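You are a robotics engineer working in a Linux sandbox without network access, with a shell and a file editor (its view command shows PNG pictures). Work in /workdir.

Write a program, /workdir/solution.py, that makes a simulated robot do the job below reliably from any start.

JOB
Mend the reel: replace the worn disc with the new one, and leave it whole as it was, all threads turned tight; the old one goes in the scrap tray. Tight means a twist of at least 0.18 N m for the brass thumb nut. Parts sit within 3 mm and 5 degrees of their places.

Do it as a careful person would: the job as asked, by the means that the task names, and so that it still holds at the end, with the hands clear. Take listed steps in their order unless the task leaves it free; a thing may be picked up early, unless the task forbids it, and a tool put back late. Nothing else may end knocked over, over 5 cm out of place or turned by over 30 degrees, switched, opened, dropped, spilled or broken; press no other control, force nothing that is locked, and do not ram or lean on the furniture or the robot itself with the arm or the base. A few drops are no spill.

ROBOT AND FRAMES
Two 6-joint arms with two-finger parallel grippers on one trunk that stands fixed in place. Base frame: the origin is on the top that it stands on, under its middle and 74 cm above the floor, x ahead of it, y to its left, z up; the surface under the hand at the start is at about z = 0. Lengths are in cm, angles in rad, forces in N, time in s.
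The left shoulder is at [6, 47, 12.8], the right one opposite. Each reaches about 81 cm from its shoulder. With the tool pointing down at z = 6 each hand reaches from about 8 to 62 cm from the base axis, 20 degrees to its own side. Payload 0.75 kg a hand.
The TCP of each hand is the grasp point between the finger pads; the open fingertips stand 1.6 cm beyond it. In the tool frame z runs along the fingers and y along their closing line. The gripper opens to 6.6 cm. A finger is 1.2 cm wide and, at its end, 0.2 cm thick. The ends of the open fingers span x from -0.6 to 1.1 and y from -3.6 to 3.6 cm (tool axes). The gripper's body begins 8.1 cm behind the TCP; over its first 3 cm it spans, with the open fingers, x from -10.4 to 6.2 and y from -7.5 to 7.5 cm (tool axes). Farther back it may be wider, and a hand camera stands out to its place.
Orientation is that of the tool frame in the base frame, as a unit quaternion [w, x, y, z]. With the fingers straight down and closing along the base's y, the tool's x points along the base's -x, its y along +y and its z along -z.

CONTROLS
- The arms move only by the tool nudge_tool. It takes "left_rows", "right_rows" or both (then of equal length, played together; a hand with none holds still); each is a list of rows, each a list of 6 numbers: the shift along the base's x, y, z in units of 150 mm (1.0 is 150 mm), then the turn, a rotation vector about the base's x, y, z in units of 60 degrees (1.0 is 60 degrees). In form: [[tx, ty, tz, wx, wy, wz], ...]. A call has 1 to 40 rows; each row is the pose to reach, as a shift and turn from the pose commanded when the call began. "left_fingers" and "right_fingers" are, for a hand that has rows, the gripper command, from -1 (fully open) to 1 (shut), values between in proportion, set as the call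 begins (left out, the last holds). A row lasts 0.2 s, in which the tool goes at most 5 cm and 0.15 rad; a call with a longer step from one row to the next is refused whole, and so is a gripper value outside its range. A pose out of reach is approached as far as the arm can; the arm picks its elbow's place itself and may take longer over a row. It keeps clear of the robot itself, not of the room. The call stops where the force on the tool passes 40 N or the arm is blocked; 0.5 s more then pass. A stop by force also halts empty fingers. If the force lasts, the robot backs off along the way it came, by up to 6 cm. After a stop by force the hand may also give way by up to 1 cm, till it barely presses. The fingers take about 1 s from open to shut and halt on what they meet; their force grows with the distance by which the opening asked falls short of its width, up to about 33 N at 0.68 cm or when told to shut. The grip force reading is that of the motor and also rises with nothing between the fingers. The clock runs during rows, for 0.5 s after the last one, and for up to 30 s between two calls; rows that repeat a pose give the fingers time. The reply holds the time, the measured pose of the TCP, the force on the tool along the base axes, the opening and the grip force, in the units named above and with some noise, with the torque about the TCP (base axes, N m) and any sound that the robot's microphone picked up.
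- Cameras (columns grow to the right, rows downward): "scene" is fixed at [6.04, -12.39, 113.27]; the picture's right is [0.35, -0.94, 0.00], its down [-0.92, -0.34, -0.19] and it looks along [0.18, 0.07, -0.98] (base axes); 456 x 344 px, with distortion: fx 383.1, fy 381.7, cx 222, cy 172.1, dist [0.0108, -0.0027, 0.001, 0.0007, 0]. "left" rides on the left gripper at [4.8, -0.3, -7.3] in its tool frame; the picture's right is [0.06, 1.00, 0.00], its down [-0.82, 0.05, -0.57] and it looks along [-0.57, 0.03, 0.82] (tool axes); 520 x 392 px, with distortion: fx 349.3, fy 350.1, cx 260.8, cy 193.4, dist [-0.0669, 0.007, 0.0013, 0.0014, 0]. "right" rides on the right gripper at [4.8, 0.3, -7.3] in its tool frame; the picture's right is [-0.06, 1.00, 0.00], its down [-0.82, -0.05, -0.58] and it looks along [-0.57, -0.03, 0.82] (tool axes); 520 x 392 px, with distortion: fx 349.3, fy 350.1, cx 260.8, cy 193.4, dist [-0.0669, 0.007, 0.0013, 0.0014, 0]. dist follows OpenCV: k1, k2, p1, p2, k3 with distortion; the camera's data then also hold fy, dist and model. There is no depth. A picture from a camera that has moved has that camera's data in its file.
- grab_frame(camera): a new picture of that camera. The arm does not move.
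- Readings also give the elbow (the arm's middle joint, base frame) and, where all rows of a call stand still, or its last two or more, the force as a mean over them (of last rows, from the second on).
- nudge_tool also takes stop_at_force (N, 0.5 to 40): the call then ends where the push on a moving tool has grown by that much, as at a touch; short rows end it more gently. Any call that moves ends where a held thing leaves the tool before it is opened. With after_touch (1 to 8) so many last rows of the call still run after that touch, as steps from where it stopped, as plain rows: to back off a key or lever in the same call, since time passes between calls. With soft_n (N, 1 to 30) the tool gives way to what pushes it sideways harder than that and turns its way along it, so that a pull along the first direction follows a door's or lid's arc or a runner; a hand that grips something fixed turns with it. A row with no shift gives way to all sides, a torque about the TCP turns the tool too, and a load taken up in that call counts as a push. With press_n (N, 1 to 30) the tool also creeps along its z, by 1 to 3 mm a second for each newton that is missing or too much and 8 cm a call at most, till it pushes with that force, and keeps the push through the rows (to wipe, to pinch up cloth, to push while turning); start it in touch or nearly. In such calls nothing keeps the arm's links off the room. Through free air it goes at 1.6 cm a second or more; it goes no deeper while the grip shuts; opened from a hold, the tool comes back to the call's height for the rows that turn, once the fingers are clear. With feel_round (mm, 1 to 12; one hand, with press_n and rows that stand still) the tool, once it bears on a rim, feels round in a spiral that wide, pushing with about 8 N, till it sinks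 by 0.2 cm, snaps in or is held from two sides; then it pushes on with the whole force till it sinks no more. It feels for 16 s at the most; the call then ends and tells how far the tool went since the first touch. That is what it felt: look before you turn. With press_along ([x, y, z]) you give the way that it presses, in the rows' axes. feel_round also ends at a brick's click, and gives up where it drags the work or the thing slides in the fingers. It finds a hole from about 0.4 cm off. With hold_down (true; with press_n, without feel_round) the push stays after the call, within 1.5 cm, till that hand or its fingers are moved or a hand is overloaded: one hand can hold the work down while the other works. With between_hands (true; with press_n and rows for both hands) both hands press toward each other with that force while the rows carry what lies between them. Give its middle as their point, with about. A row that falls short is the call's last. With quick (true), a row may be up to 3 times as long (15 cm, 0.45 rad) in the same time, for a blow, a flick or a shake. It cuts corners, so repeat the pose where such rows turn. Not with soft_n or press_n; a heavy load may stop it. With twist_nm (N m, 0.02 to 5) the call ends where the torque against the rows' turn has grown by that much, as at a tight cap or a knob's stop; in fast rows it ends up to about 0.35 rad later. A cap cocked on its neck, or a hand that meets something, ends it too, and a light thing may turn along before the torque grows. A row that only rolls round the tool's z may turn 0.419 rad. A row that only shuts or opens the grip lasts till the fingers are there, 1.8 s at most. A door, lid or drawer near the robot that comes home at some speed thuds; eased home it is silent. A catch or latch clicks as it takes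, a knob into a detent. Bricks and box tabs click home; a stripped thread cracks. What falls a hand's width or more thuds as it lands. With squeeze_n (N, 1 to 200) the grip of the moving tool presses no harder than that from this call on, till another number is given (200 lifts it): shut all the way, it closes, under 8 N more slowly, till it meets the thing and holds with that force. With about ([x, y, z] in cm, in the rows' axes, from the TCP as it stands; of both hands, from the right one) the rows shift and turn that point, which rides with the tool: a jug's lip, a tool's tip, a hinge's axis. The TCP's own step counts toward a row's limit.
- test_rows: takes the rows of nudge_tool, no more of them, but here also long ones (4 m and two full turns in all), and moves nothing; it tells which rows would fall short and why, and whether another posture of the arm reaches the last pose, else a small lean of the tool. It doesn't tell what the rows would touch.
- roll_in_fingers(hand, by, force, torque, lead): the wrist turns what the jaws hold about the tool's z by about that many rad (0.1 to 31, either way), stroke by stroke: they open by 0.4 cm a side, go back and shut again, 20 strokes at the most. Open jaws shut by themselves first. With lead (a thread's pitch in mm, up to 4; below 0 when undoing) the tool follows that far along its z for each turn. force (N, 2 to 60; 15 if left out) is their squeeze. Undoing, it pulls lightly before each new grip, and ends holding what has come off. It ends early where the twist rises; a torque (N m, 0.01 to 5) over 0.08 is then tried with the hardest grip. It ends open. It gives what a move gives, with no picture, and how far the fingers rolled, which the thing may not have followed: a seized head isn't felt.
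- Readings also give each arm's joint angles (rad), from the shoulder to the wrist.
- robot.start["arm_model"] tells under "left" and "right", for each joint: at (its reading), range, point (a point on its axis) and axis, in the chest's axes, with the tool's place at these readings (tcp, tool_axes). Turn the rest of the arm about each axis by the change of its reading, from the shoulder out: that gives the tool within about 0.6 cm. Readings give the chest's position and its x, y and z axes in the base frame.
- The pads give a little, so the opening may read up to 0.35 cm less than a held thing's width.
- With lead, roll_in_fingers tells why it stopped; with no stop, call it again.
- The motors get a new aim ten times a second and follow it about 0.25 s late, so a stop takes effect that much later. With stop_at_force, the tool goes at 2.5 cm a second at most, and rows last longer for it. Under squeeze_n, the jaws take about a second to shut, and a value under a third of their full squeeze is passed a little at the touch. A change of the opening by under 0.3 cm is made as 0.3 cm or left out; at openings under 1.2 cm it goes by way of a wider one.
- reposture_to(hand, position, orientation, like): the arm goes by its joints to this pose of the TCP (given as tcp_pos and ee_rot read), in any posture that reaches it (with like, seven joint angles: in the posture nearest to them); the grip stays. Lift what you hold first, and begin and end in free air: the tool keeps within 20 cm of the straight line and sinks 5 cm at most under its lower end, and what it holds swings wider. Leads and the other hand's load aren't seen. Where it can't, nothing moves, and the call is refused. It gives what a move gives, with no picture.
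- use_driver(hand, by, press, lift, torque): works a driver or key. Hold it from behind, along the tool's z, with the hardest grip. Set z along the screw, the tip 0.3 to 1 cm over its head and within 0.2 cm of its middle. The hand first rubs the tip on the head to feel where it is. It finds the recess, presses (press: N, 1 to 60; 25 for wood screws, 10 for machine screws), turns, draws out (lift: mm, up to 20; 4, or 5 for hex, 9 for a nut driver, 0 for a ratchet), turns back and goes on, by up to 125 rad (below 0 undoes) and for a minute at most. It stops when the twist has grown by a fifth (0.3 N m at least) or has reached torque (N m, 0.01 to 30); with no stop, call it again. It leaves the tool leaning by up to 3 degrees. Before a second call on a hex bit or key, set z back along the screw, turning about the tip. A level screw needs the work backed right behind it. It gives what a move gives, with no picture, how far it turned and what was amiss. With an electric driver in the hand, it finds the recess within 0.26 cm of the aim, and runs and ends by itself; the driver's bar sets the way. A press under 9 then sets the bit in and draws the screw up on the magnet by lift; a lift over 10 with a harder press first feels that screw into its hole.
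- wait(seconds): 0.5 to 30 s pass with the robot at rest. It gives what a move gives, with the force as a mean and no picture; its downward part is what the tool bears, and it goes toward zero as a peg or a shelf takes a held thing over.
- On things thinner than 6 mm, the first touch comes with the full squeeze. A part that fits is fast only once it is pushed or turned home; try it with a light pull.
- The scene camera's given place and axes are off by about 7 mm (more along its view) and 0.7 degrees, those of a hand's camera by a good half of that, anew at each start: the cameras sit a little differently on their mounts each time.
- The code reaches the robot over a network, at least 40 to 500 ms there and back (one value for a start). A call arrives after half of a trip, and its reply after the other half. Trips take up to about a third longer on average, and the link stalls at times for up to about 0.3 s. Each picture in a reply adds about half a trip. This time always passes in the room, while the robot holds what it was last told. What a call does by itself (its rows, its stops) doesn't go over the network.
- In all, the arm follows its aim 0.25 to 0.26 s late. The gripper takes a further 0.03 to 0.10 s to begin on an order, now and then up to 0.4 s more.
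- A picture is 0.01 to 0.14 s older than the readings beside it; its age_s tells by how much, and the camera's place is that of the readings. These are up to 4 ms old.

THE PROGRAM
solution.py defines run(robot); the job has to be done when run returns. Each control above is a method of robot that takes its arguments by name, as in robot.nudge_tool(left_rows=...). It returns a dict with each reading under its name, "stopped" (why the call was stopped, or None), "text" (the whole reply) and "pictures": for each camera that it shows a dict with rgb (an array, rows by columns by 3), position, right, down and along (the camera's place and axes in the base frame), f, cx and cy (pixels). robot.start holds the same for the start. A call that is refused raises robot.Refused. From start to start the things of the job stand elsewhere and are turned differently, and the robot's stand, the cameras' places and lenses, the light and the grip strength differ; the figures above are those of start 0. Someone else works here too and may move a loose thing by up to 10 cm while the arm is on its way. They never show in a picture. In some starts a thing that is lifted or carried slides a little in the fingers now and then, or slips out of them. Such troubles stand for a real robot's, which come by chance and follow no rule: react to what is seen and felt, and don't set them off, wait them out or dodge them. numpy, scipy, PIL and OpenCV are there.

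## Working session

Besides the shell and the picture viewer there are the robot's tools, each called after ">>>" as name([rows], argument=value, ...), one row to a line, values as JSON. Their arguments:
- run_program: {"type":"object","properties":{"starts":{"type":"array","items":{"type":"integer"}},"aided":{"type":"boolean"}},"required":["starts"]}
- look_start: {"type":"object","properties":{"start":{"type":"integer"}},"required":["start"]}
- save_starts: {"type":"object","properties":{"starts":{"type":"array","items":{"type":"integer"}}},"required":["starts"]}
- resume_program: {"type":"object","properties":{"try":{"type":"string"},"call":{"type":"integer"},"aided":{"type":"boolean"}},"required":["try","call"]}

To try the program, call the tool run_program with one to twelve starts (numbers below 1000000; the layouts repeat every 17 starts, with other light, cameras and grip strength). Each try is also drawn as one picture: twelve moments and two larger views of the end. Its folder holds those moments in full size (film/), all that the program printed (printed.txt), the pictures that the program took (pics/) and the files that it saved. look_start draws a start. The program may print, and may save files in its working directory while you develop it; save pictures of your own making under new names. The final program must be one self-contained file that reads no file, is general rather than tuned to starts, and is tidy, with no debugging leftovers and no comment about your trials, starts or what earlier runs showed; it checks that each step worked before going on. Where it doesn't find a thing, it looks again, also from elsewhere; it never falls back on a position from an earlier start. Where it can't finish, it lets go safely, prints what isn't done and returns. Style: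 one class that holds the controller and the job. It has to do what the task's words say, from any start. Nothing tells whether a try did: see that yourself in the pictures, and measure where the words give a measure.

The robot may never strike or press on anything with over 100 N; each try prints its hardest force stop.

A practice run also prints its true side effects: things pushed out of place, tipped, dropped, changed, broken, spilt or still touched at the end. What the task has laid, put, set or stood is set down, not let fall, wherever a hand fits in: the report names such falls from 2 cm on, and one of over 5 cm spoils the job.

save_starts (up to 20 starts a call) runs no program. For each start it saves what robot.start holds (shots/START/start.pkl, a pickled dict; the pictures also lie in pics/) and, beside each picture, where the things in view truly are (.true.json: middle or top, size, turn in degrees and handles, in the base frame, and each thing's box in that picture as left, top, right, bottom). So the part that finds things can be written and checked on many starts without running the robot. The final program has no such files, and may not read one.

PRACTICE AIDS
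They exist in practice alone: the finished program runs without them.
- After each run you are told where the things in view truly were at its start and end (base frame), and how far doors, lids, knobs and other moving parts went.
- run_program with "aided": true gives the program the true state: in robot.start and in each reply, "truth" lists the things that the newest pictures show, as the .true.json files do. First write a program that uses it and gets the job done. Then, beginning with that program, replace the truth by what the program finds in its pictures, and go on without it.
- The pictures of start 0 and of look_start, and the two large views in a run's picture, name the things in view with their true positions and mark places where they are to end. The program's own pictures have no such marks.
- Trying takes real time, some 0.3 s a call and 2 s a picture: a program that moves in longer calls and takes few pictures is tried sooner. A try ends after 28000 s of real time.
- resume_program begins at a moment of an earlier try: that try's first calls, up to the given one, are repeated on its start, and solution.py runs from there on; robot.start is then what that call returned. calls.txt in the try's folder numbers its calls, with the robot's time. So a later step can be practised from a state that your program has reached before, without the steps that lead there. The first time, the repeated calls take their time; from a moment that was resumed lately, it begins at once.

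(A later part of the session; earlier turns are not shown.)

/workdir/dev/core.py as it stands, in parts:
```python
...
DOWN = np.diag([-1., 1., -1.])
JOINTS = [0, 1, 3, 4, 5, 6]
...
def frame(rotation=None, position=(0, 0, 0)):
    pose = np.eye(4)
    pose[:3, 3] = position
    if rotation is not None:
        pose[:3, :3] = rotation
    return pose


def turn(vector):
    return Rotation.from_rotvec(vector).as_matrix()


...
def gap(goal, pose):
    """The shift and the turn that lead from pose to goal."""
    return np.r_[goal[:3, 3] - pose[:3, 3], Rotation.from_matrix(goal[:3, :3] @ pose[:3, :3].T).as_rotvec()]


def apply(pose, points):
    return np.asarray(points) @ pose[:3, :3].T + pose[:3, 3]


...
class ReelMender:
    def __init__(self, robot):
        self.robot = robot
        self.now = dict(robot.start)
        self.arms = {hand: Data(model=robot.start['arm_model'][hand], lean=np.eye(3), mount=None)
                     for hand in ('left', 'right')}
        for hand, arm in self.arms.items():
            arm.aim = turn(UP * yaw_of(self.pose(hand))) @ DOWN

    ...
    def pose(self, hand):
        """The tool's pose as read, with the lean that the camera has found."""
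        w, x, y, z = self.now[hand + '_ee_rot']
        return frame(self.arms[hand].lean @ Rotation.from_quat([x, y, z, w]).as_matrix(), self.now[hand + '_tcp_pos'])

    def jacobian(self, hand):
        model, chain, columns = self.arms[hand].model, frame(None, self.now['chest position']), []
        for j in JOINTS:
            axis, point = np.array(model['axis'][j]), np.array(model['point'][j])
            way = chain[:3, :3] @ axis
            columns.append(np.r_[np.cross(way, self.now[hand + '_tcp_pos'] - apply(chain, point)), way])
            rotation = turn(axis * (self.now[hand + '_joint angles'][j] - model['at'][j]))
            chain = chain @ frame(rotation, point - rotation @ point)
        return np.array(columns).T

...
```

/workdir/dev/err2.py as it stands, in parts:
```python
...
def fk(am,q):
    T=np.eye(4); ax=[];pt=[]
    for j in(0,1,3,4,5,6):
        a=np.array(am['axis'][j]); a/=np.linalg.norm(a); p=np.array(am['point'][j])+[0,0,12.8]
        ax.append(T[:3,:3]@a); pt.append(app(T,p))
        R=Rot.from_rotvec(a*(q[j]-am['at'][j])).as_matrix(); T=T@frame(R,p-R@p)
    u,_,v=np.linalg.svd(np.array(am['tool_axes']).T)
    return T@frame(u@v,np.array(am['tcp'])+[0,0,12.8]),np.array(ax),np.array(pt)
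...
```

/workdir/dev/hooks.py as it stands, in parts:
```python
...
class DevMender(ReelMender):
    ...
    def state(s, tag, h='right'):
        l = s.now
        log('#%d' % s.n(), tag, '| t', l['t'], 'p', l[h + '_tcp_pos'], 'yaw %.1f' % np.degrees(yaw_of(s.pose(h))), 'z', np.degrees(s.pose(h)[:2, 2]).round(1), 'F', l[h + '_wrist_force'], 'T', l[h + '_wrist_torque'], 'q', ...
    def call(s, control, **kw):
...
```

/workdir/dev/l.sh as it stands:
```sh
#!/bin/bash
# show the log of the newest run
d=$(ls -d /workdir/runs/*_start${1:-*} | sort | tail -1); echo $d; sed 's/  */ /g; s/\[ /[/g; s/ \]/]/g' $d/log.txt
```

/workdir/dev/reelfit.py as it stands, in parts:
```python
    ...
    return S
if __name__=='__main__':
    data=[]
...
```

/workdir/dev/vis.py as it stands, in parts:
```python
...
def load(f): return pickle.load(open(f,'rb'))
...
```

```bash
cd /workdir && dev/l.sh | cut -c1-230 | head -120
```

```text
/workdir/runs/009_start0
#1 go right [31.37 -16.08 30.] True calls 1 miss [-0.13 -0.03 -0.19 0.11 0. 0.]
#2 go right [20. -5. 30.] True calls 1 miss [0.24 -0.31 0.07 0.11 0.23 -0.11]
#3 go right [20. -5. 16.] True calls 1 miss [0.08 0.23 0.33 0.46 0.23 0.]
cal True [4.85 0.09 -7.02]
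#8 step [4.08 -11.65 3.49 0.57 0. 0.] -> [-0.06 -0.2 -0.22 -0.57 -0.11 0.23] [2.4, 4.8, 1.8]
#9 step [-0.06 -0.2 -0.22 -0.57 -0.11 0.23] -> [0.1 0.24 -0.01 0.23 -0.23 0.11] [0.6, 1.8, -0.9]
#10 step [0.1 0.24 -0.01 0.23 -0.23 0.11] -> [0.01 0.12 -0.11 -0.23 0. -0.23] [-1.9, -1.2, -2.8]
#10 go right [24. -17. 19.] True calls 3 miss [0.01 0.12 -0.11 -0.23 0. -0.23]
#11 fit 17 [27.12 -15.79 0.1] yaw -0.8 z [1.07 -2.63] match 0.96 seen 0.78
[27.48 -16.66 0.12]
#12 step [2.49 0.47 -5.49 2.4 1.07 -0.23] -> [-0.08 -0.03 -0.36 -0.12 0.39 0.1] [-0.4, 0.7, 0.1]
#13 step [-0.08 -0.03 -0.36 -0.12 0.39 0.1] -> [0.04 -0.01 0.01 -0.12 0.16 0.22] [1.7, 1.6, 1.5]
#13 go right [26.48 -16.65 13.62] True calls 2 miss [0.04 -0.01 0.01 -0.12 0.16 0.22]
#14 fit 17 [27.66 -16.62 0.2] yaw -1.3 z [-0.19 0.06] match 0.91 seen 0.73
[27.62 -16.6 0.19]
#17 step [1.19 0.04 -1.38 -0.14 -0.2 0.] -> [-0.05 -0.02 0.14 -0.12 -0.02 0.92] [0.1, 1.1, 0.7]
#18 step [-0.05 -0.02 0.14 -0.12 -0.02 0.92] -> [-0.05 0.03 0.04 -0.02 0.03 0.25] [0.7, 1.7, 1.4]
#18 go right [27.62 -16.6 12.19] True calls 2 miss [-0.05 0.03 0.04 -0.02 0.03 0.25]
#19 step [-0.05 0.03 -1.36 -0.02 0.03 0.25] -> [-0.03 0.05 0.02 -0.02 0.02 -0.] [1.6, 3.6, 0.1]
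#19 go right [27.62 -16.6 10.79] True calls 1 miss [-0.03 0.05 0.02 -0.02 0.02 -0.]
#19 at nut | t 29.7 p [27.65, -16.65, 10.77] yaw -113.7 z [0. 0.] F [1.6, 3.6, 0.1] T [-0.02, 0.04, 0.03] q [0.93, 0.101, 1.857, 0.042, 1.157, 2.896] w 4.2 gf 0.0 
#21 undo | t 35.9 p [27.57, -16.53, 10.86] yaw 155.3 z [-0.1 0.2] F [-0.1, 0.5, -1.0] T [0.25, -0.1, -0.12] q [0.93, 0.101, 1.855, 0.047, 1.157, -1.798] w 2.89 gf 21.9 
#22 pull | t 37.1 p [27.58, -16.51, 11.09] yaw 155.4 z [-0.5 -0.2] F [1.7, 2.6, -13.1] T [0.27, -0.14, -0.08] q [0.932, 0.103, 1.841, 0.047, 1.178, -1.798] w 2.89 gf 21.9 
 truth [('new disc', [19.9, 4.8, 2.7], -99.0, 0), ('walnut spool', [28.0, -17.0, 6.1], -90.0, 0), ('brass thumb nut', [28.0, -17.0, 9.0], 179.0, 0)]
#27 undo | t 50.1 p [27.47, -16.47, 10.82] yaw 155.4 z [-0.2 -0.1] F [-0.4, 0.9, -0.4] T [0.29, -0.06, -0.13] q [0.935, 0.105, 1.852, 0.045, 1.164, -1.794] w 2.88 gf 21.6 
#28 pull | t 51.4 p [27.45, -16.48, 10.99] yaw 155.5 z [-0.4 -0.3] F [1.8, 3.9, -14.4] T [0.3, -0.11, -0.06] q [0.937, 0.105, 1.845, 0.044, 1.175, -1.796] w 2.88 gf 22.3 
 truth [('new disc', [19.9, 4.8, 2.7], -99.0, 0), ('walnut spool', [28.0, -17.0, 6.1], -90.0, 0), ('brass thumb nut', [28.0, -17.0, 9.1], 87.0, 0)]
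#33 undo | t 64.2 p [27.63, -16.56, 10.91] yaw 155.3 z [-0.1 -0.] F [-0.3, 0.5, -0.1] T [0.21, -0.11, -0.13] q [0.932, 0.103, 1.85, 0.042, 1.164, -1.796] w 2.87 gf 22.6 
#34 pull | t 65.5 p [27.6, -16.56, 11.19] yaw 155.4 z [-0.3 -0.3] F [1.6, 2.3, -13.0] T [0.3, -0.17, -0.04] q [0.932, 0.103, 1.84, 0.042, 1.18, -1.796] w 2.86 gf 22.5 
 truth [('new disc', [19.9, 4.8, 2.7], -99.0, 0), ('walnut spool', [28.0, -17.0, 6.1], -90.0, 0), ('brass thumb nut', [28.0, -17.0, 9.2], -7.0, 0)]
#39 undo | t 78.2 p [27.53, -16.5, 11.04] yaw 155.5 z [-0.2 0.] F [0.3, 2.9, 0.7] T [0.11, -0.07, -0.07] q [0.934, 0.101, 1.848, 0.044, 1.169, -1.799] w 2.87 gf 22.4 
#40 pull | t 79.5 p [27.54, -16.52, 11.18] yaw 155.7 z [-0.4 -0.2] F [1.8, 4.3, -15.8] T [0.27, -0.17, -0.08] q [0.934, 0.101, 1.843, 0.045, 1.176, -1.801] w 2.87 gf 21.7 
 truth [('new disc', [19.9, 4.8, 2.7], -99.0, 0), ('walnut spool', [28.0, -17.0, 6.1], -90.0, 0), ('brass thumb nut', [28.0, -17.0, 9.3], -99.0, 0)]
#45 undo | t 92.3 p [27.61, -16.56, 11.18] yaw 155.6 z [-0.1 -0.] F [0.6, 1.6, -0.7] T [0.06, -0.1, -0.05] q [0.932, 0.098, 1.847, 0.042, 1.171, -1.801] w 2.87 gf 22.2 
#46 pull | t 93.6 p [27.6, -16.56, 11.31] yaw 155.7 z [-0.2 -0.1] F [1.4, 4.8, -15.3] T [0.24, -0.15, -0.08] q [0.932, 0.098, 1.841, 0.044, 1.18, -1.803] w 2.87 gf 23.2 
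 truth [('new disc', [19.9, 4.8, 2.7], -99.0, 0), ('walnut spool', [28.0, -17.0, 6.1], -90.0, 0), ('brass thumb nut', [28.0, -17.0, 9.4], 170.0, 0)]
#51 undo | t 106.4 p [27.66, -16.57, 11.33] yaw 155.5 z [-0.1 -0.] F [-0.9, -0.3, 0.6] T [0.14, -0.13, -0.07] q [0.932, 0.098, 1.843, 0.042, 1.176, -1.799] w 2.87 gf 23.0 
#52 pull | t 107.6 p [27.62, -16.55, 11.5] yaw 155.5 z [-0.2 -0.2] F [1.4, 3.6, -13.7] T [0.24, -0.12, -0.12] q [0.93, 0.098, 1.836, 0.044, 1.187, -1.799] w 2.87 gf 22.8 
 truth [('new disc', [19.9, 4.8, 2.7], -99.0, 0), ('walnut spool', [28.0, -17.0, 6.1], -90.0, 0), ('brass thumb nut', [28.0, -17.0, 9.5], 78.0, 0)]
#57 undo | t 120.6 p [27.59, -16.54, 11.37] yaw 155.5 z [-0.1 -0.] F [-0.4, -0.1, 0.3] T [0.1, -0.12, -0.06] q [0.934, 0.096, 1.841, 0.042, 1.178, -1.799] w 2.88 gf 21.8 
#58 pull | t 121.9 p [27.58, -16.52, 11.53] yaw 155.5 z [-0.2 -0.2] F [0.9, 3.3, -14.5] T [0.24, -0.19, -0.08] q [0.934, 0.096, 1.836, 0.044, 1.189, -1.799] w 2.88 gf 22.1 
 truth [('new disc', [19.9, 4.8, 2.7], -99.0, 0), ('walnut spool', [28.0, -17.0, 6.1], -90.0, 0), ('brass thumb nut', [28.0, -17.0, 9.6], -12.0, 0)]
#63 undo | t 134.7 p [27.57, -16.53, 11.5] yaw 155.3 z [-0. 0.2] F [-0.5, -0.3, -0.9] T [0.26, -0.08, -0.12] q [0.932, 0.093, 1.841, 0.044, 1.178, -1.794] w 2.88 gf 21.3 
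#64 pull | t 135.9 p [27.59, -16.55, 11.68] yaw 155.4 z [-0.4 -0.2] F [2.5, 4.6, -13.6] T [0.24, -0.14, -0.16] q [0.934, 0.094, 1.833, 0.044, 1.192, -1.796] w 2.88 gf 21.7 
 truth [('new disc', [19.9, 4.8, 2.7], -99.0, 0), ('walnut spool', [28.0, -17.0, 6.1], -90.0, 0), ('brass thumb nut', [28.0, -17.0, 9.6], -102.0, 0)]
#69 undo | t 148.7 p [27.64, -16.53, 11.56] yaw 155.9 z [-0.1 -0.] F [1.5, 2.5, 3.7] T [-0.06, 0.0, -0.04] q [0.932, 0.094, 1.838, 0.044, 1.183, -1.805] w 2.88 gf 21.8 
#70 pull | t 150.0 p [27.36, -16.94, 11.87] yaw 155.9 z [-0.8 -1.] F [-1.0, 0.2, -2.2] T [0.07, -0.03, -0.01] q [0.932, 0.091, 1.833, 0.042, 1.216, -1.805] w 2.88 gf 21.8 
 truth [('new disc', [19.9, 4.8, 2.7], -99.0, 0), ('walnut spool', [28.0, -17.0, 6.1], -90.0, 0), ('brass thumb nut', [27.7, -17.4, 9.9], 167.0, 1)]
#75 undo | t 162.8 p [27.6, -16.59, 11.73] yaw 155.5 z [-0.1 -0.] F [-0.3, 1.2, 0.8] T [-0.02, 0.04, -0.07] q [0.932, 0.091, 1.836, 0.042, 1.189, -1.796] w 2.88 gf 22.9 
#76 pull | t 164.1 p [27.41, -16.84, 12.09] yaw 155.5 z [-0.8 -1.] F [-0.2, -0.6, -3.6] T [0.03, -0.04, -0.08] q [0.932, 0.091, 1.824, 0.042, 1.223, -1.796] w 2.88 gf 23.0 
 truth [('new disc', [19.9, 4.8, 2.7], -99.0, 0), ('walnut spool', [28.0, -17.0, 6.1], -90.0, 0), ('brass thumb nut', [27.8, -17.3, 10.0], 76.0, 1)]
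#81 undo | t 176.9 p [27.51, -16.54, 11.73] yaw 155.5 z [-0.2 0.] F [-0.9, 0.1, 0.4] T [0.17, -0.04, -0.06] q [0.934, 0.091, 1.836, 0.045, 1.19, -1.798] w 2.89 gf 21.8 
#82 pull | t 178.1 p [27.4, -16.82, 12.2] yaw 155.7 z [-0.9 -1.1] F [-1.5, -0.8, -2.3] T [0.09, 0.0, -0.1] q [0.932, 0.091, 1.82, 0.04, 1.229, -1.798] w 2.89 gf 22.2 
 truth [('new disc', [19.9, 4.8, 2.7], -99.0, 0), ('walnut spool', [28.0, -17.0, 6.1], -90.0, 0), ('brass thumb nut', [27.9, -17.4, 10.1], -14.0, 1)]
#87 nudge_tool ['stopped in row 6 (right hand): the held thing left the tool; the commanded pose is now the measured one']
#87 undo | t 189.3 p [26.09, -15.69, 11.86] yaw -29.5 z [-1.4 0.4] F [-0.3, 0.2, 0.2] T [0.07, 0.0, 0.02] q [0.965, 0.089, 1.834, 0.07, 1.199, 1.454] w 0.0 gf 26.0 stopped in row 6 (right hand): the held thing left the tool; the c
#88 pull | t 190.6 p [25.98, -15.89, 12.25] yaw -29.3 z [-2. -0.4] F [0.4, -0.7, -3.0] T [0.1, 0.02, 0.01] q [0.965, 0.089, 1.82, 0.068, 1.23, 1.454] w 0.0 gf 25.8 
 truth [('new disc', [19.9, 4.8, 2.7], -99.0, 0), ('walnut spool', [28.0, -17.0, 6.1], -90.0, 0), ('brass thumb nut', [28.0, -17.0, 9.6], -33.0, 0)]
#93 undo | t 202.6 p [25.4, -15.77, 11.91] yaw 148.5 z [-3.4 -1.5] F [-6.2, -3.9, -0.1] T [-0.02, 0.12, -0.1] q [0.976, 0.103, 1.815, 0.077, 1.25, -1.642] w 0.0 gf 12.8 
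#94 pull | t 203.9 p [25.93, -15.96, 12.52] yaw 148.4 z [-3. -1.8] F [-1.6, -1.4, -1.4] T [0.1, -0.02, -0.07] q [0.967, 0.103, 1.792, 0.065, 1.276, -1.644] w 0.0 gf 13.5 
 truth [('new disc', [19.9, 4.8, 2.7], -99.0, 0), ('walnut spool', [28.0, -17.0, 6.1], -90.0, 0), ('brass thumb nut', [28.0, -17.0, 9.6], -31.0, 0)]
 truth [('new disc', [19.9, 4.8, 2.7], -99.0, 0), ('walnut spool', [28.0, -17.0, 6.1], -90.0, 0), ('brass thumb nut', [28.0, -17.0, 9.6], -31.0, 0)]
 truth [('new disc', [19.9, 4.8, 2.7], -99.0, 0), ('walnut spool', [28.0, -17.0, 6.1], -90.0, 0), ('brass thumb nut', [28.0, -17.0, 9.6], -31.0, 0)]
 truth [('new disc', [19.9, 4.8, 2.7], -99.0, 0), ('walnut spool', [28.0, -17.0, 6.1], -90.0, 0), ('brass thumb nut', [28.0, -17.0, 9.6], -31.0, 0)]
#101 go right [30.62 -2.6 14.19] True calls 2 miss [-0.07 -0.12 0.02 0.27 -0.02 0.23]
#104 go right [30.62 -2.6 4.19] True calls 2 miss [0.13 0.1 0.1 0.16 -0.15 -0.23]
#106 step [0.13 0.1 -0.7 0.16 -0.15 -0.23] -> [0.09 0.01 -0.12 -0.18 0.09 0.11] [1.5, 2.1, 0.5]
#107 step [0.09 0.01 -0.32 -0.18 0.09 0.11] -> [0.18 0.13 0.11 0.27 -0.25 0.12] [-1.2, -0.9, -0.3]
#108 step [0.18 0.13 -0.09 0.27 -0.25 0.12] -> [0.04 0.01 0.12 0.05 -0.04 -0.35] [-1.8, -2.9, 0.3]
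#109 step [0.04 0.01 -0.08 0.05 -0.04 -0.35] -> [-0.05 0.03 -0.07 -0.18 -0.03 -0.12] [-3.1, -4.5, -0.4]
#110 step [-0.05 0.03 -0.27 -0.18 -0.03 -0.12] -> [-0.09 0.08 -0.13 0.16 0.09 0.34] [-2.7, -4.4, -0.2]
#111 step [-0.09 0.08 -0.33 0.16 0.09 0.34] -> [-0.08 0.03 0.17 0.16 -0.02 0.23] [-1.8, -2.9, 1.1]
#112 step [-0.08 0.03 -0.03 0.16 -0.02 0.23] -> [0.02 -0.09 0.05 -0.07 0.2 0.11] [0.1, 1.3, -0.3]
 truth [('new disc', [19.9, 4.8, 2.7], -99.0, 0), ('walnut spool', [28.0, -17.0, 6.1], -90.0, 0), ('brass thumb nut', [28.0, -17.0, 9.6], -31.0, 0)]
 truth [('new disc', [19.9, 4.8, 2.7], -99.0, 0), ('walnut spool', [28.0, -17.0, 6.1], -90.0, 0), ('brass thumb nut', [28.0, -17.0, 9.6], -31.0, 0)]
#117 go right [27.62 -2.6 7.19] True calls 2 miss [0.09 0.01 -0.07 0.05 0.09 0.11]
 truth [('new disc', [19.9, 4.8, 2.7], -99.0, 0), ('walnut spool', [28.0, -17.0, 6.1], -90.0, 0), ('brass thumb nut', [28.0, -17.0, 9.6], -31.0, 0)]
#121 go right [30.62 -2.6 16.19] True calls 3 miss [0.02 -0.13 0.28 -0.18 -0.14 -0.12]
#124 go right [23.62 -16.51 19.19] True calls 2 miss [-0.13 0.33 -0.13 -0.07 0.09 0.11]
S1 125
#126 go right [23.62 -16.51 14.19] True calls 1 miss [0.07 -0.01 -0.23 -0.18 0.2 -0.24]
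S1 127
#128 go right [28.62 -16.62 15.19] True calls 1 miss [0.08 0.06 0.45 0.26 0.23 0.7]
S1 129
#130 go right [17.62 -16.38 15.19] True calls 1 miss [-0.33 -0.19 -0.13 0.17 -0.62 -0.79]
S1 131
#133 go right [15.62 -16.34 9.19] True calls 2 miss [0.08 0.16 0.39 0.49 0.02 -0.08]
S1 134
#136 go right [17.62 -16.38 16.19] True calls 2 miss [0.21 -0.09 -0.2 -0.07 -0.49 0.01]
S1 137
#140 go right [27.62 -16.6 13.19] True calls 3 miss [-0.1 0.01 0.08 -0.18 0.09 -0.01]
#147 go right [27.82 -16.61 8.64] False calls 6 miss [0.07 0.17 0.16 0.39 -0.26 -0.11]
#149 spool | t 279.4 p [27.6, -16.62, 8.5] yaw 0.2 z [-0.5 -0.] F [0.3, 2.3, -0.3] T [0.07, -0.05, -0.09] q [0.929, 0.134, 1.894, 0.052, 1.093, 0.901] w 2.73 gf 33.1 
#151 step [0.22 0.01 0.69 0.05 -0.49 -0.22] -> [0.21 -0.02 0.37 0.51 -0.26 -0.11] [0.0, 3.4, -4.7]
#152 step [0.21 -0.02 1.07 0.51 -0.26 -0.11] -> [0.25 0.01 0.62 0.39 -0.26 -0.22] [0.8, 2.2, -17.8]
#153 step [0.25 0.01 1.32 0.39 -0.26 -0.22] -> [0.17 -0.01 -0.28 0.39 -0.49 -0.1] [-2.0, 0.8, -5.3]
#154 step [0.17 -0.01 0.42 0.39 -0.49 -0.1] -> [0.1 -0.05 -0.06 -0.07 -0.15 -0.23] [-1.9, 2.9, -5.3]
#155 step [0.1 -0.05 0.64 -0.07 -0.15 -0.23] -> [0.06 -0.04 -0.01 -0.18 -0.14 -0.12] [-2.2, 2.0, -4.7]
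#156 step [0.06 -0.04 0.69 -0.18 -0.14 -0.12] -> [-0.23 -0.06 0. -0.18 0.2 -0.01] [-0.2, 3.8, -3.2]
#157 step [-0.23 -0.06 0.7 -0.18 0.2 -0.01] -> [-0.39 0.29 -0.09 0.16 0.67 0.56] [-1.5, -1.6, -4.8]
#158 step [-0.39 0.29 0.61 0.16 0.67 0.56] -> [-0.3 0.17 -0.08 -0.19 0.33 0.45] [-0.7, -1.1, -5.0]
#159 step [-0.3 0.17 0.62 -0.19 0.33 0.45] -> [-0. -0.08 -0.08 0.16 -0.14 0.] [-1.7, -3.1, -4.8]
#160 step [-0. -0.08 0.62 0.16 -0.14 0.] -> [-0.09 -0.23 0.02 -0.07 0.09 -0.01] [1.1, 1.9, -3.1]
 truth [('new disc', [19.9, 4.8, 2.7], -99.0, 0), ('walnut spool', [28.1, -16.8, 12.4], -78.0, 9), ('brass thumb nut', [28.4, -16.8, 15.3], -26.0, 6)]
#162 hold | t 299.4 p [27.92, -16.36, 15.5] yaw 0.0 z [0.1 0.2] F [2.4, 1.4, -2.4] T [-0.04, -0.02, 0.0] q [0.929, 0.065, 1.74, 0.042, 1.307, 0.918] w 2.69 gf 32.7 
#163 go right [17.62 -16.38 16.19] True calls 1 miss [-0.14 -0.14 -0.24 -0.41 0.54 -0.25]
#170 go right [41.62 -2.6 16.19] False calls 6 miss [0.23 0.17 1.42 0.62 -0.71 0.25]
#175 go right [41.62 -2.6 6.19] True calls 4 miss [-0.05 0.05 -0.02 -0.18 0.2 -0.12]
#176 step [-0.05 0.05 -0.62 -0.18 0.2 -0.12] -> [0.07 0.11 0.03 0.05 -0.03 0.11] [5.2, 5.7, 5.3]
#177 step [0.07 0.11 -0.17 0.05 -0.03 0.11] -> [0.06 0.11 -0.17 0.05 -0.03 0.11] [-8.0, -8.4, -0.6]
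#178 step [0.06 0.11 -0.37 0.05 -0.03 0.11] -> [-0.04 -0.01 -0.37 -0.07 0.2 -0.12] [-5.2, -7.5, 2.6]
#179 step [-0.04 -0.01 -0.57 -0.07 0.2 -0.12] -> [-0.08 -0.07 -0.56 -0.18 0.31 -0.13] [-3.8, -5.2, 7.8]
#180 step [-0.08 -0.07 -0.76 -0.18 0.31 -0.13] -> [-0.14 -0.17 -0.73 -0.53 0.43 -0.02] [-8.0, -9.9, 11.8]
#181 step [-0.14 -0.17 -0.93 -0.53 0.43 -0.02] -> [-0.22 -0.15 -0.43 -0.76 0.55 0.09] [-2.2, -2.7, 16.1]
#182 step [-0.22 -0.15 -0.63 -0.76 0.55 0.09] -> [-0.22 -0.17 -0.5 -0.98 0.89 -0.03] [4.5, 4.4, 19.4]
#186 go right [41.62 -2.6 12.19] True calls 2 miss [0.04 0.07 0.2 0.5 -0.37 0.12]
 truth [('new disc', [19.9, 4.8, 2.7], -99.0, 0), ('walnut spool', [41.9, -2.8, 2.5], -78.0, 0), ('brass thumb nut', [42.0, -2.9, 5.3], -28.0, 0)]
#194 go right [41.62 -2.6 17.19] False calls 6 miss [0.18 0.32 1.6 0.27 -0.03 0.11]
#196 go right [23.62 -16.51 19.19] True calls 2 miss [0.18 0.13 -0.28 -0.41 0.2 0.1]
```

View /workdir/runs/009_start0/film.png

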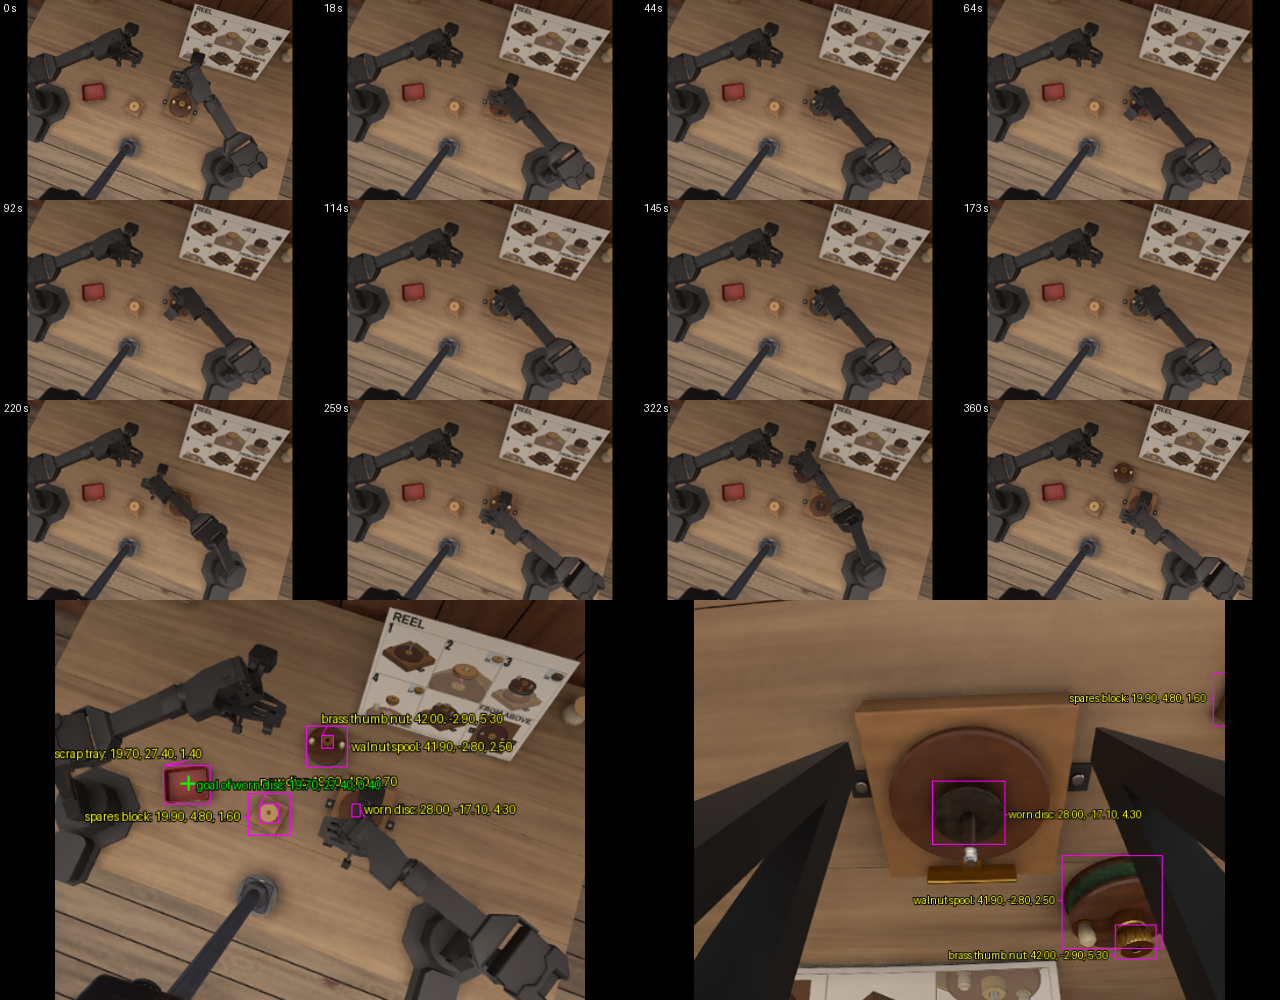

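```bash
cd /workdir && dev/l.sh | cut -c1-230 | tail -n +121; ls runs/009_start0/pics | grep png | tr '\n' ' '; python - <<'E'
import pickle
st,calls,arms=pickle.load(open('runs/009_start0/rec.pkl','rb'))
print([i+1 for i,c in enumerate(calls) if c[0]=='grab_frame'])
print(calls[-1][2]['truth'])
E
```

```text
S2 197
#198 go right [23.62 -16.51 14.19] True calls 1 miss [0.07 -0.09 -0.13 -0.18 0.2 -0.12]
S2 199
#200 go right [28.62 -16.62 15.19] True calls 1 miss [0.01 0.3 0.16 0.26 -0.13 0.71]
S2 201
#202 go right [17.62 -16.38 15.19] True calls 1 miss [-0.07 -0.2 -0.07 0.28 -0.39 -0.91]
S2 203
#205 go right [15.62 -16.34 9.19] True calls 2 miss [-0.04 0.12 0.31 0.49 -0.09 -0.08]
S2 206
#208 go right [17.62 -16.38 16.19] True calls 2 miss [0.07 -0.07 -0.21 -0.18 -0.37 -0.11]
S2 209
 truth [('new disc', [19.9, 4.8, 2.7], -99.0, 0), ('walnut spool', [41.9, -2.8, 2.5], -78.0, 0), ('brass thumb nut', [42.0, -2.9, 5.3], -28.0, 0), ('worn disc', [28.0, -17.1, 4.3], -87.0, 0)]
000_left.png 000_right.png 000_scene.png 006_right.png 008_right.png 013_right.png 017_right.png 121_right.png 123_right.png 126_right.png 129_right.png 132_right.png 141_right.png 143_right.png 147_right.png 155_right.png 157_right.png 159_right.png 161_right.png 164_right.png 168_right.png 180_right.png 182_right.png 194_right.png 197_right.png 205_right.png 218_right.png 223_right.png 233_right.png 235_right.png 237_right.png 239_right.png 242_right.png 246_right.png [5, 7, 11, 14, 95, 97, 99, 102, 105, 113, 115, 118, 125, 127, 129, 131, 134, 137, 148, 150, 161, 164, 171, 183, 188, 197, 199, 201, 203, 206, 209]
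[{'name': 'new disc', 'centre': [19.9, 4.8, 2.7], 'size': [4.8, 4.8, 0.9], 'yaw': -99.0, 'tilt': 0, 'foot_top_z': [2.2, 3.1]}, {'name': 'walnut spool', 'centre': [41.9, -2.8, 2.5], 'size': [10.4, 10.4, 5.0], 'yaw': -78.0, 'tilt': 0, 'foot_top_z': [0.0, 5.0]}, {'name': 'brass thumb nut', 'centre': [42.0, -2.9, 5.3], 'size': [3.0, 3.0, 1.8], 'yaw': -28.0, 'tilt': 0, 'foot_top_z': [4.4, 6.2]}, {'name': 'worn disc', 'centre': [28.0, -17.1, 4.3], 'size': [4.8, 4.8, 0.9], 'yaw': -87.0, 'tilt': 0, 'foot_top_z': [3.8, 4.7]}, {'name': 'scrap', 'top': [19.7, 27.4, 0.4], 'size': [10.4, 8.4], 'yaw': -63.0}, {'name': 'spares block', 'centre': [19.9, 4.8, 1.6], 'size': [8.0, 8.0, 3.2], 'yaw': -99.0, 'tilt': 0, 'foot_top_z': [0.0, 3.2]}, {'name': 'scrap tray', 'centre': [19.7, 27.4, 1.4], 'size': [11.0, 9.0, 2.8], 'yaw': -63.0, 'tilt': 0, 'foot_top_z': [0.0, 2.8]}]
```

```bash
cd /workdir && P=runs/009_start0/pics; python dev/mont.py $P/233_right.png $P/235_right.png $P/237_right.png $P/239_right.png $P/242_right.png $P/246_right.png -o viz/a.png -c 3 -g 1.3 -r; python dev/mont.py $P/159_right.png $P/164_right.png $P/180_right.png $P/182_right.png $P/194_right.png $P/197_right.png $P/205_right.png $P/218_right.png $P/223_right.png -o viz/b.png -c 3 -g 1.3 -r
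```

```text
(no output)
```

View /workdir/viz/a.png

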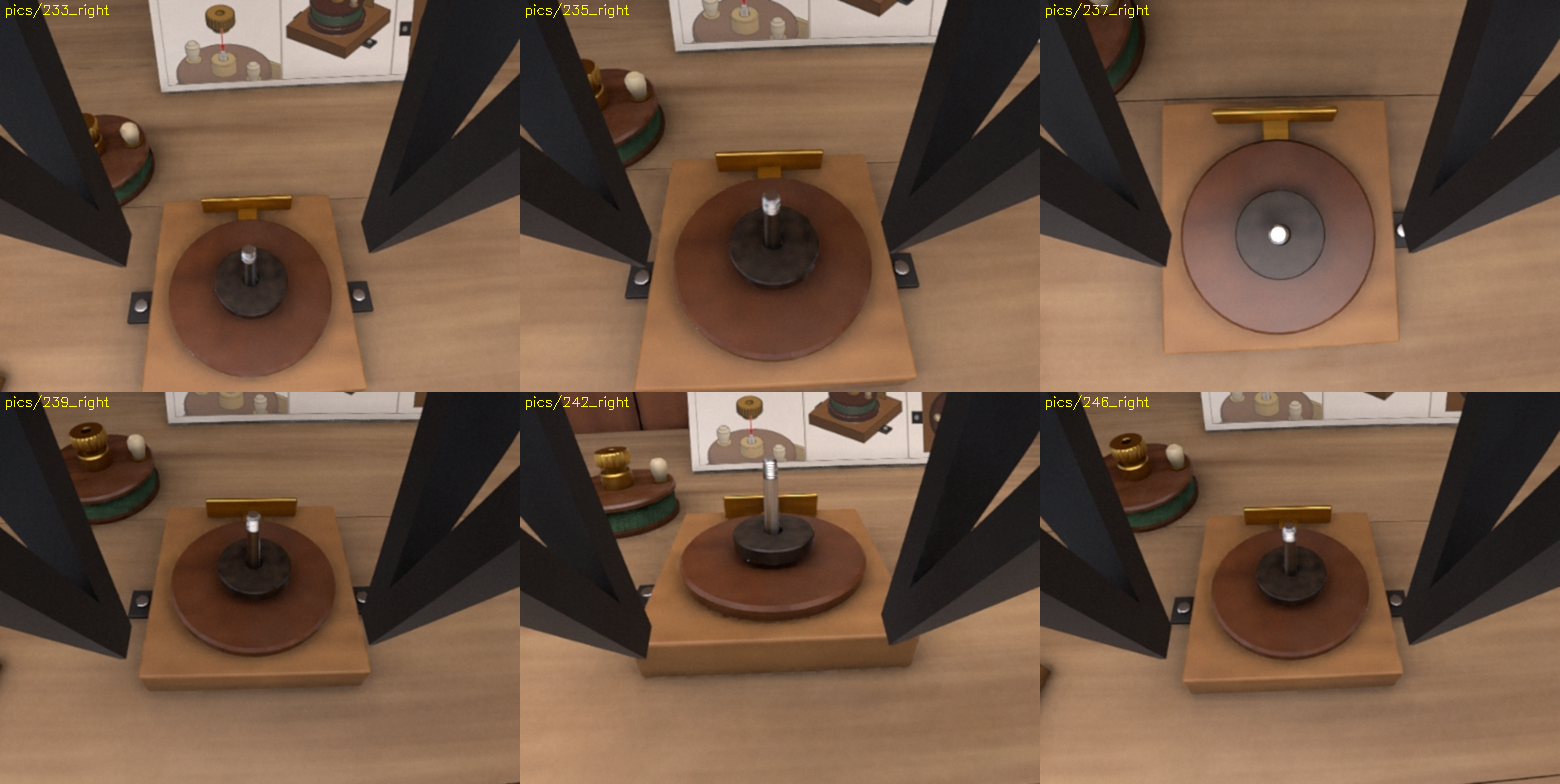

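View /workdir/viz/b.png

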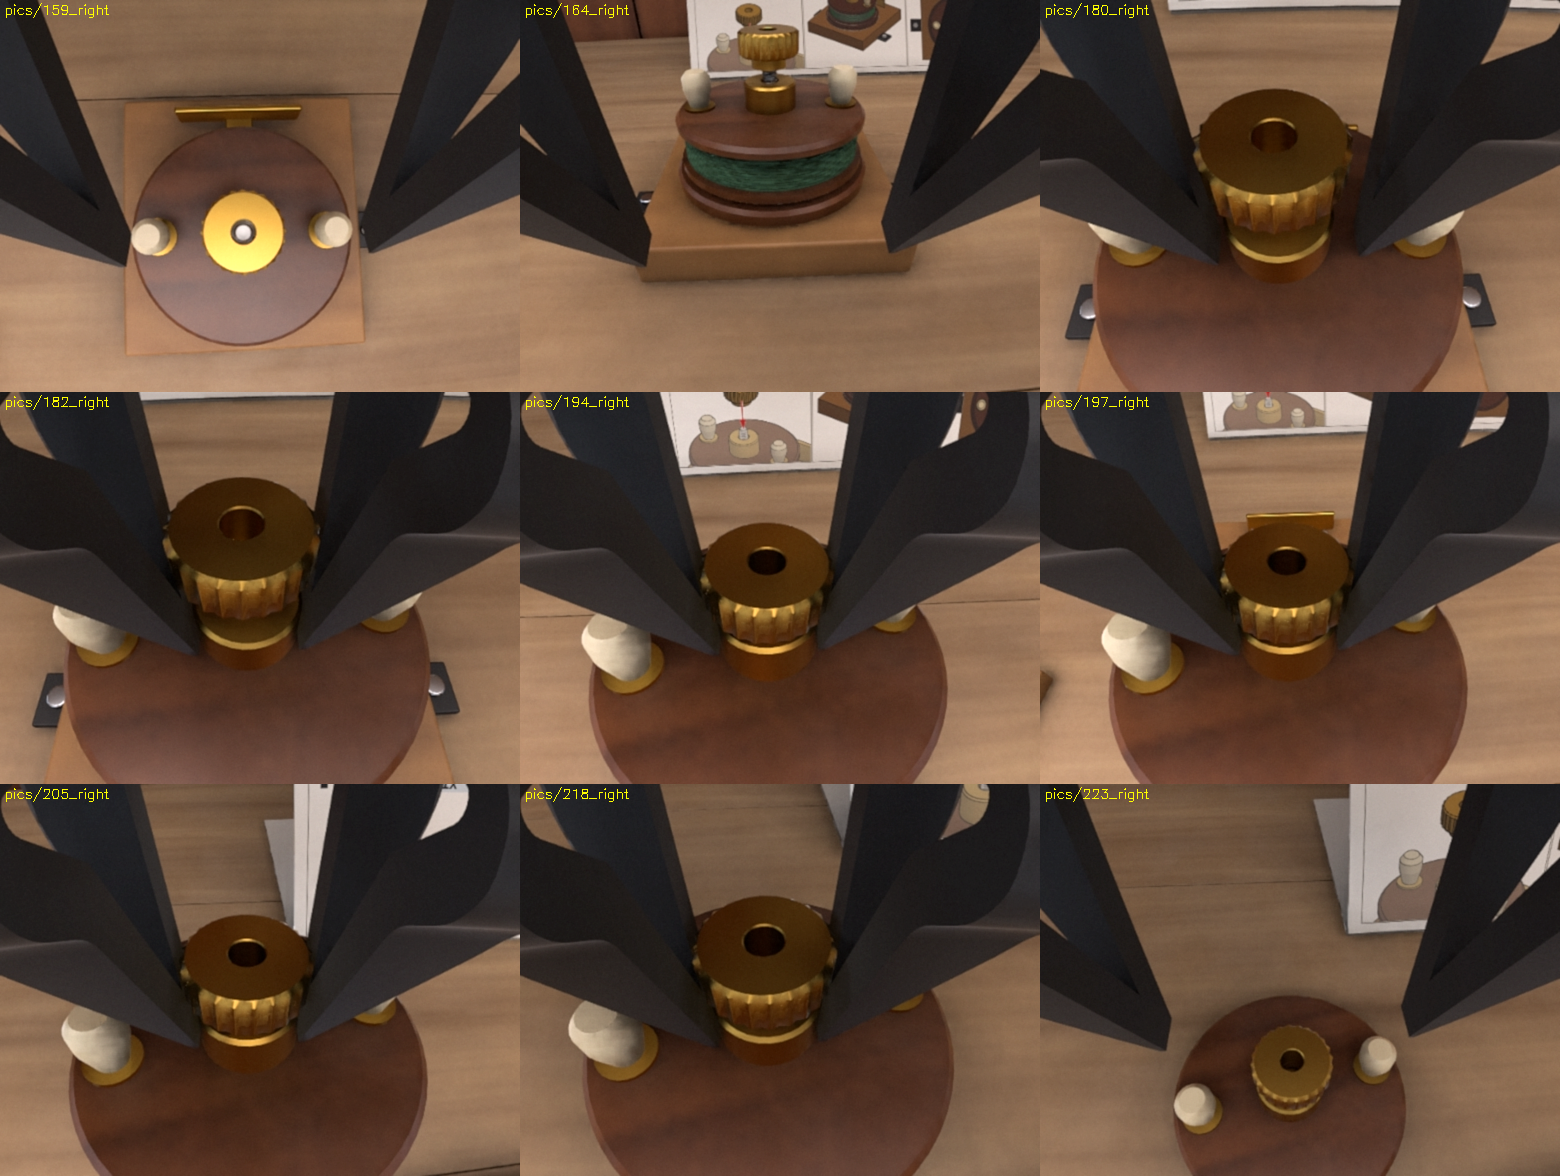

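```bash
cd /workdir && cat > dev/sysid.py <<'E'
import pickle,sys,numpy as np
sys.path.insert(0,'dev')
from core import *
np.set_printoptions(precision=1,suppress=True,linewidth=200)
def fk(model,q,chest):
    chain=frame(None,chest);cols=[];ax=[]
    for j in JOINTS:
        a,p=np.array(model['axis'][j]),np.array(model['point'][j])
        ax.append((chain[:3,:3]@a,apply(chain,p)))
        R=turn(a/norm(a)*(q[j]-model['at'][j])); chain=chain@frame(R,p-R@p)
    T=chain@frame(np.array(model['tool_axes']).T,model['tcp'])
    J=np.array([np.r_[np.cross(w,T[:3,3]-p),w] for w,p in ax]).T
    return T,J
def ik(model,T,q,chest):
    q=np.array(q,float)
    for _ in range(20):
        P,J=fk(model,q,chest); q[JOINTS]+=np.linalg.lstsq(J,gap(T,P),rcond=1e-4)[0]
    return q
def read(r,h):
    w,x,y,z=r[h+'_ee_rot']; return frame(Rotation.from_quat([x,y,z,w]).as_matrix(),r[h+'_tcp_pos'])
def series(run,h='right'):
    st,calls,arms=pickle.load(open(run+'/rec.pkl','rb'))
    model=st['arm_model'][h];chest=st['chest position']
    C=frame(DOWN,st[h+'_tcp_pos']); out=[]
    for i,(n,kw,r) in enumerate(calls):
        if isinstance(r,str) or h+'_tcp_pos' not in r: continue
        far=C
        if n=='nudge_tool' and h+'_rows' in kw:
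            rows=np.array(kw[h+'_rows'])*np.repeat([15,np.radians(60)],3)
            mv=lambda x:frame(turn(x[3:])@C[:3,:3],C[:3,3]+x[:3])
            far=mv(rows[-2]) if len(rows)>1 else mv(rows[-1]); C=mv(rows[-1])
            if r['stopped']: C=read(r,h)
        qm=ik(model,read(r,h),r[h+'_joint angles'],chest)
        out.append((i+1,n,r['t'],ik(model,C,qm,chest)[JOINTS],ik(model,far,qm,chest)[JOINTS],qm[JOINTS],np.array(r[h+'_joint angles'])[JOINTS],r[h+'_wrist_force']))
    return out
if __name__=='__main__':
    o=series(sys.argv[1]); a,b=map(int,sys.argv[2:4])
    for p,c in zip(o,o[1:]):
        if a<=c[0]<=b: print(c[0],c[1][:4],'%.1f'%(c[2]-p[2]),'moved',(c[5]-p[5])*1e3,'far-m',(c[4]-c[5])*1e3,'c-m',(c[3]-c[5])*1e3)
E
python dev/sysid.py runs/009_start0 100 147 | sed 's/  */ /g; s/\[ /[/g'
```

```text
100 nudg 2.0 moved [90.6 425.4 -607.5 -37. 149.5 18.2] far-m [-3.6 -99.2 139.5 -4.3 -45.9 3117. ] c-m [10.5 1.2 -20. -11.7 8.3 3113.6]
101 nudg 1.7 moved [3.5 31.3 -59.6 -3.3 37.9 -3. ] far-m [12.5 -2.8 -9.6 -10. -0.5 3104.8] c-m [9.6 -7.9 -5.3 -9.4 -1.6 3108. ]
103 nudg 2.6 moved [1.5 61.3 219.9 3.3 -294.2 -19.3] far-m [6.3 0.5 7.8 -7.5 -6.4 3110.7] c-m [7.4 -7.4 8.6 -8.7 -7.3 3114. ]
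104 nudg 1.7 moved [-1.3 3.7 12.2 2.2 -3.2 -0.4] far-m [3.5 -1. 6.6 -8.8 -7.4 3120.6] c-m [6.6 -6.1 2.9 -9.5 -6.5 3117.6]
106 nudg 1.9 moved [0.4 5.7 10.6 -0.3 -23.6 5.8] far-m [3.9 4.5 0.9 -10.2 -3.6 3117.8] c-m [5.3 -0.7 -2.7 -9.9 -2.8 3114.8]
107 nudg 1.7 moved [-0.1 7.2 2.4 1.4 0.4 -0.8] far-m [2.1 5.3 -12.3 -11.5 -5.1 3109.2] c-m [4.1 0.3 -8.3 -11.4 -4.5 3112.2]
108 nudg 1.7 moved [-0.7 5.1 -1.5 -1.3 -8.9 -8.4] far-m [1.8 3.8 -13.9 -12.3 -3.5 3115. ] c-m [3.5 -1.2 -9.9 -11.6 -2.5 3118. ]
109 nudg 1.7 moved [-2.5 -1.3 2.8 2.3 -4.9 0.5] far-m [4.9 4.1 -10.5 -14.1 -1.3 3126.2] c-m [5.6 1.2 -11.9 -14. -0.4 3123.1]
110 nudg 1.7 moved [0.7 3.7 -1.9 -5.3 2.1 10.8] far-m [9.9 7.6 -9.1 -12. -6.4 3120.2] c-m [6.9 2.6 -9.7 -11. -5.5 3117.2]
111 nudg 1.6 moved [-0. 8.7 2.2 2.1 -9.9 -3.2] far-m [10.1 2.9 -3.5 -8.8 -6.8 3111.2] c-m [8.2 -2.2 -7.3 -9.9 -5.9 3114.2]
112 nudg 1.7 moved [3.5 -0.7 4.2 -1.6 -9.1 1.9] far-m [8. -8.2 -2.9 -6.5 -3.2 3106.2] c-m [6. -3.4 -6.9 -7.1 -2.2 3109.2]
114 nudg 2.5 moved [-0.3 0.5 -0.5 1.9 1. -1.1] far-m [6.3 -3.9 -6.4 -9. -3.2 3110.2] c-m [6.3 -3.9 -6.4 -9. -3.2 3110.2]
116 nudg 2.4 moved [46.6 -89.7 -0.2 -0.2 96.4 42.1] far-m [14.7 -26.9 7.1 -12.6 0.2 3124.7] c-m [11.5 -22.7 4.7 -11.6 -1.8 3121.6]
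117 nudg 1.6 moved [7.2 -22.8 15.7 -4.1 0.5 16.6] far-m [12.5 -24.7 5.7 -11.1 -1.7 3120.2] c-m [9.4 -19.9 2.2 -10. -1.8 3117. ]
119 nudg 2.6 moved [-55.5 12. -358.5 0.1 327.6 -42. ] far-m [5.7 -19.8 27.5 -6.1 -14.9 3105.6] c-m [8.6 -19. 38.1 -6.7 -18.2 3108.4]
120 nudg 1.7 moved [0.9 -0.8 55.7 3.6 -20.6 -4.5] far-m [7.4 -27.1 29.2 -7.7 -16.9 3104.9] c-m [7.7 -22.1 25.3 -8.5 -16. 3107.9]
121 nudg 1.6 moved [-0.9 -0.8 -7. 1.8 -7.2 -2.9] far-m [6.1 -30.1 16.9 -13.4 -6.3 3109.3] c-m [7.6 -25.4 21.3 -12.4 -7.2 3110.2]
122 nudg 1.9 moved [0.3 0.2 -1.5 -1.2 7.6 -3.6] far-m [7.3 -25.6 22.9 -11.2 -14.8 3113.8] c-m [7.3 -25.6 22.9 -11.2 -14.8 3113.8]
123 nudg 1.9 moved [-15.6 -570.4 688.4 -2.1 -128.4 -14.1] far-m [6.3 72.1 -70.7 -10.2 -12. 3113. ] c-m [1.4 -14.7 13.9 -10.5 -10.5 3109.3]
124 nudg 1.7 moved [-16.7 -1.3 14.1 0.2 -7.8 -15.2] far-m [6.1 -1. 12.3 -9.6 -13.1 3112. ] c-m [9.1 -6.2 8.5 -9.9 -12. 3115. ]
126 nudg 2.3 moved [10.4 37.1 123.5 0.6 -163.5 -1.6] far-m [9.4 6.5 11.6 -7.9 -15.3 3116.7] c-m [6.5 -0.1 9.3 -8.8 -14.4 3117.5]
128 nudg 1.8 moved [-289. 313.6 -347.9 333.8 427.3 -299.5] far-m [60.8 -90.5 94. -70.6 -120.2 3144.8] c-m [3.3 -0.5 -7.2 -3.7 3.1 3100.9]
130 nudg 1.7 moved [436.7 -385.6 400.3 -328.6 -401.4 436.6] far-m [-125.4 61.1 -62.5 99.1 61.8 2961.6] c-m [16.6 -11.4 10.7 -15.9 -7.1 3130.7]
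132 nudg 2.3 moved [263.4 -8.9 241.2 -382.1 -273.1 469.3] far-m [21.3 14.5 2.8 -12.5 -0. 3140.6] c-m [16.9 18.5 -0.5 -10.6 -0.8 3135.6]
133 nudg 1.7 moved [-0.1 29.8 0.2 6.9 -9.3 -0.2] far-m [10.8 17.3 -12.6 -6.3 2.9 3127.8] c-m [13.8 12.4 -8.5 -7.3 3.7 3130.9]
135 nudg 1.5 moved [-246.8 -29.3 -237.2 361.2 295.5 -424.5] far-m [91.7 -8.4 77.2 -109.6 -111. 3232.3] c-m [11.4 -5.4 -14.5 -2.7 4. 3115.1]
136 nudg 1.7 moved [-1.8 -12.8 -17.3 12.7 15.9 -14.3] far-m [6.4 -9.6 -12.3 -10. -4.1 3112.2] c-m [9.5 -5. -8. -11.1 -4.9 3115.2]
138 nudg 2.6 moved [-263. 179. -107.8 6.1 -66.3 -267.6] far-m [9.5 -5.5 -0.5 -10.5 -11.4 3115.8] c-m [11.1 -11.1 5.1 -11.5 -11.5 3117.4]
139 nudg 1.6 moved [-0.7 0.7 -0.3 -4.6 -1.2 0.8] far-m [18.4 -19.6 17.6 -13.5 -14. 3125. ] c-m [15.3 -14.6 13.7 -12.4 -13.2 3121.9]
140 nudg 1.7 moved [1.4 -3.1 11. 0.1 -7.9 1.1] far-m [21.3 -19.9 15. -13.8 -7.6 3128.5] c-m [18.2 -15. 11.2 -13.3 -6.9 3125.3]
141 nudg 2.3 moved [1. -1.7 1.9 -0.1 -0.2 3. ] far-m [17.2 -13.3 9.3 -13.2 -6.6 3122.3] c-m [17.2 -13.3 9.3 -13.2 -6.6 3122.3]
142 nudg 1.8 moved [1.1 51.5 79.5 0.8 -132. -10.5] far-m [10.3 1.3 14.7 -11.8 -14. 3120.4] c-m [13.3 -4.9 12. -12.7 -13.1 3123.6]
143 nudg 1.7 moved [-0.7 7.6 5.8 0.1 -3.4 0.9] far-m [7.3 1.6 10.6 -10.8 -16.4 3121.3] c-m [10.3 -3.5 7.7 -11.5 -15.4 3122.2]
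144 nudg 1.7 moved [-1. 1. -0. 2.4 -6.9 -0.3] far-m [5.3 0.1 -0.6 -12.3 -11.8 3118.9] c-m [8.3 -3.2 3.4 -12.9 -10.8 3121.1]
145 nudg 1.7 moved [-2.5 3. -12.2 -2.3 5.2 0.8] far-m [5.9 -4.9 7.3 -12.4 -10.4 3117.3] c-m [8.8 -5.8 11.3 -11.8 -11.3 3119. ]
146 nudg 1.7 moved [-1. 0.2 11.5 1.1 -6. -1.8] far-m [11.3 -13.6 11.6 -11.2 -6.1 3116. ] c-m [10.4 -8.6 7.6 -11.8 -5.9 3118.9]
147 nudg 1.6 moved [0.4 -1. -0.3 -0.6 8.5 -3.1] far-m [13.9 -15.3 0.1 -11.3 -7.9 3121.6] c-m [11.6 -10.4 4.3 -11.2 -8.9 3121.8]
```

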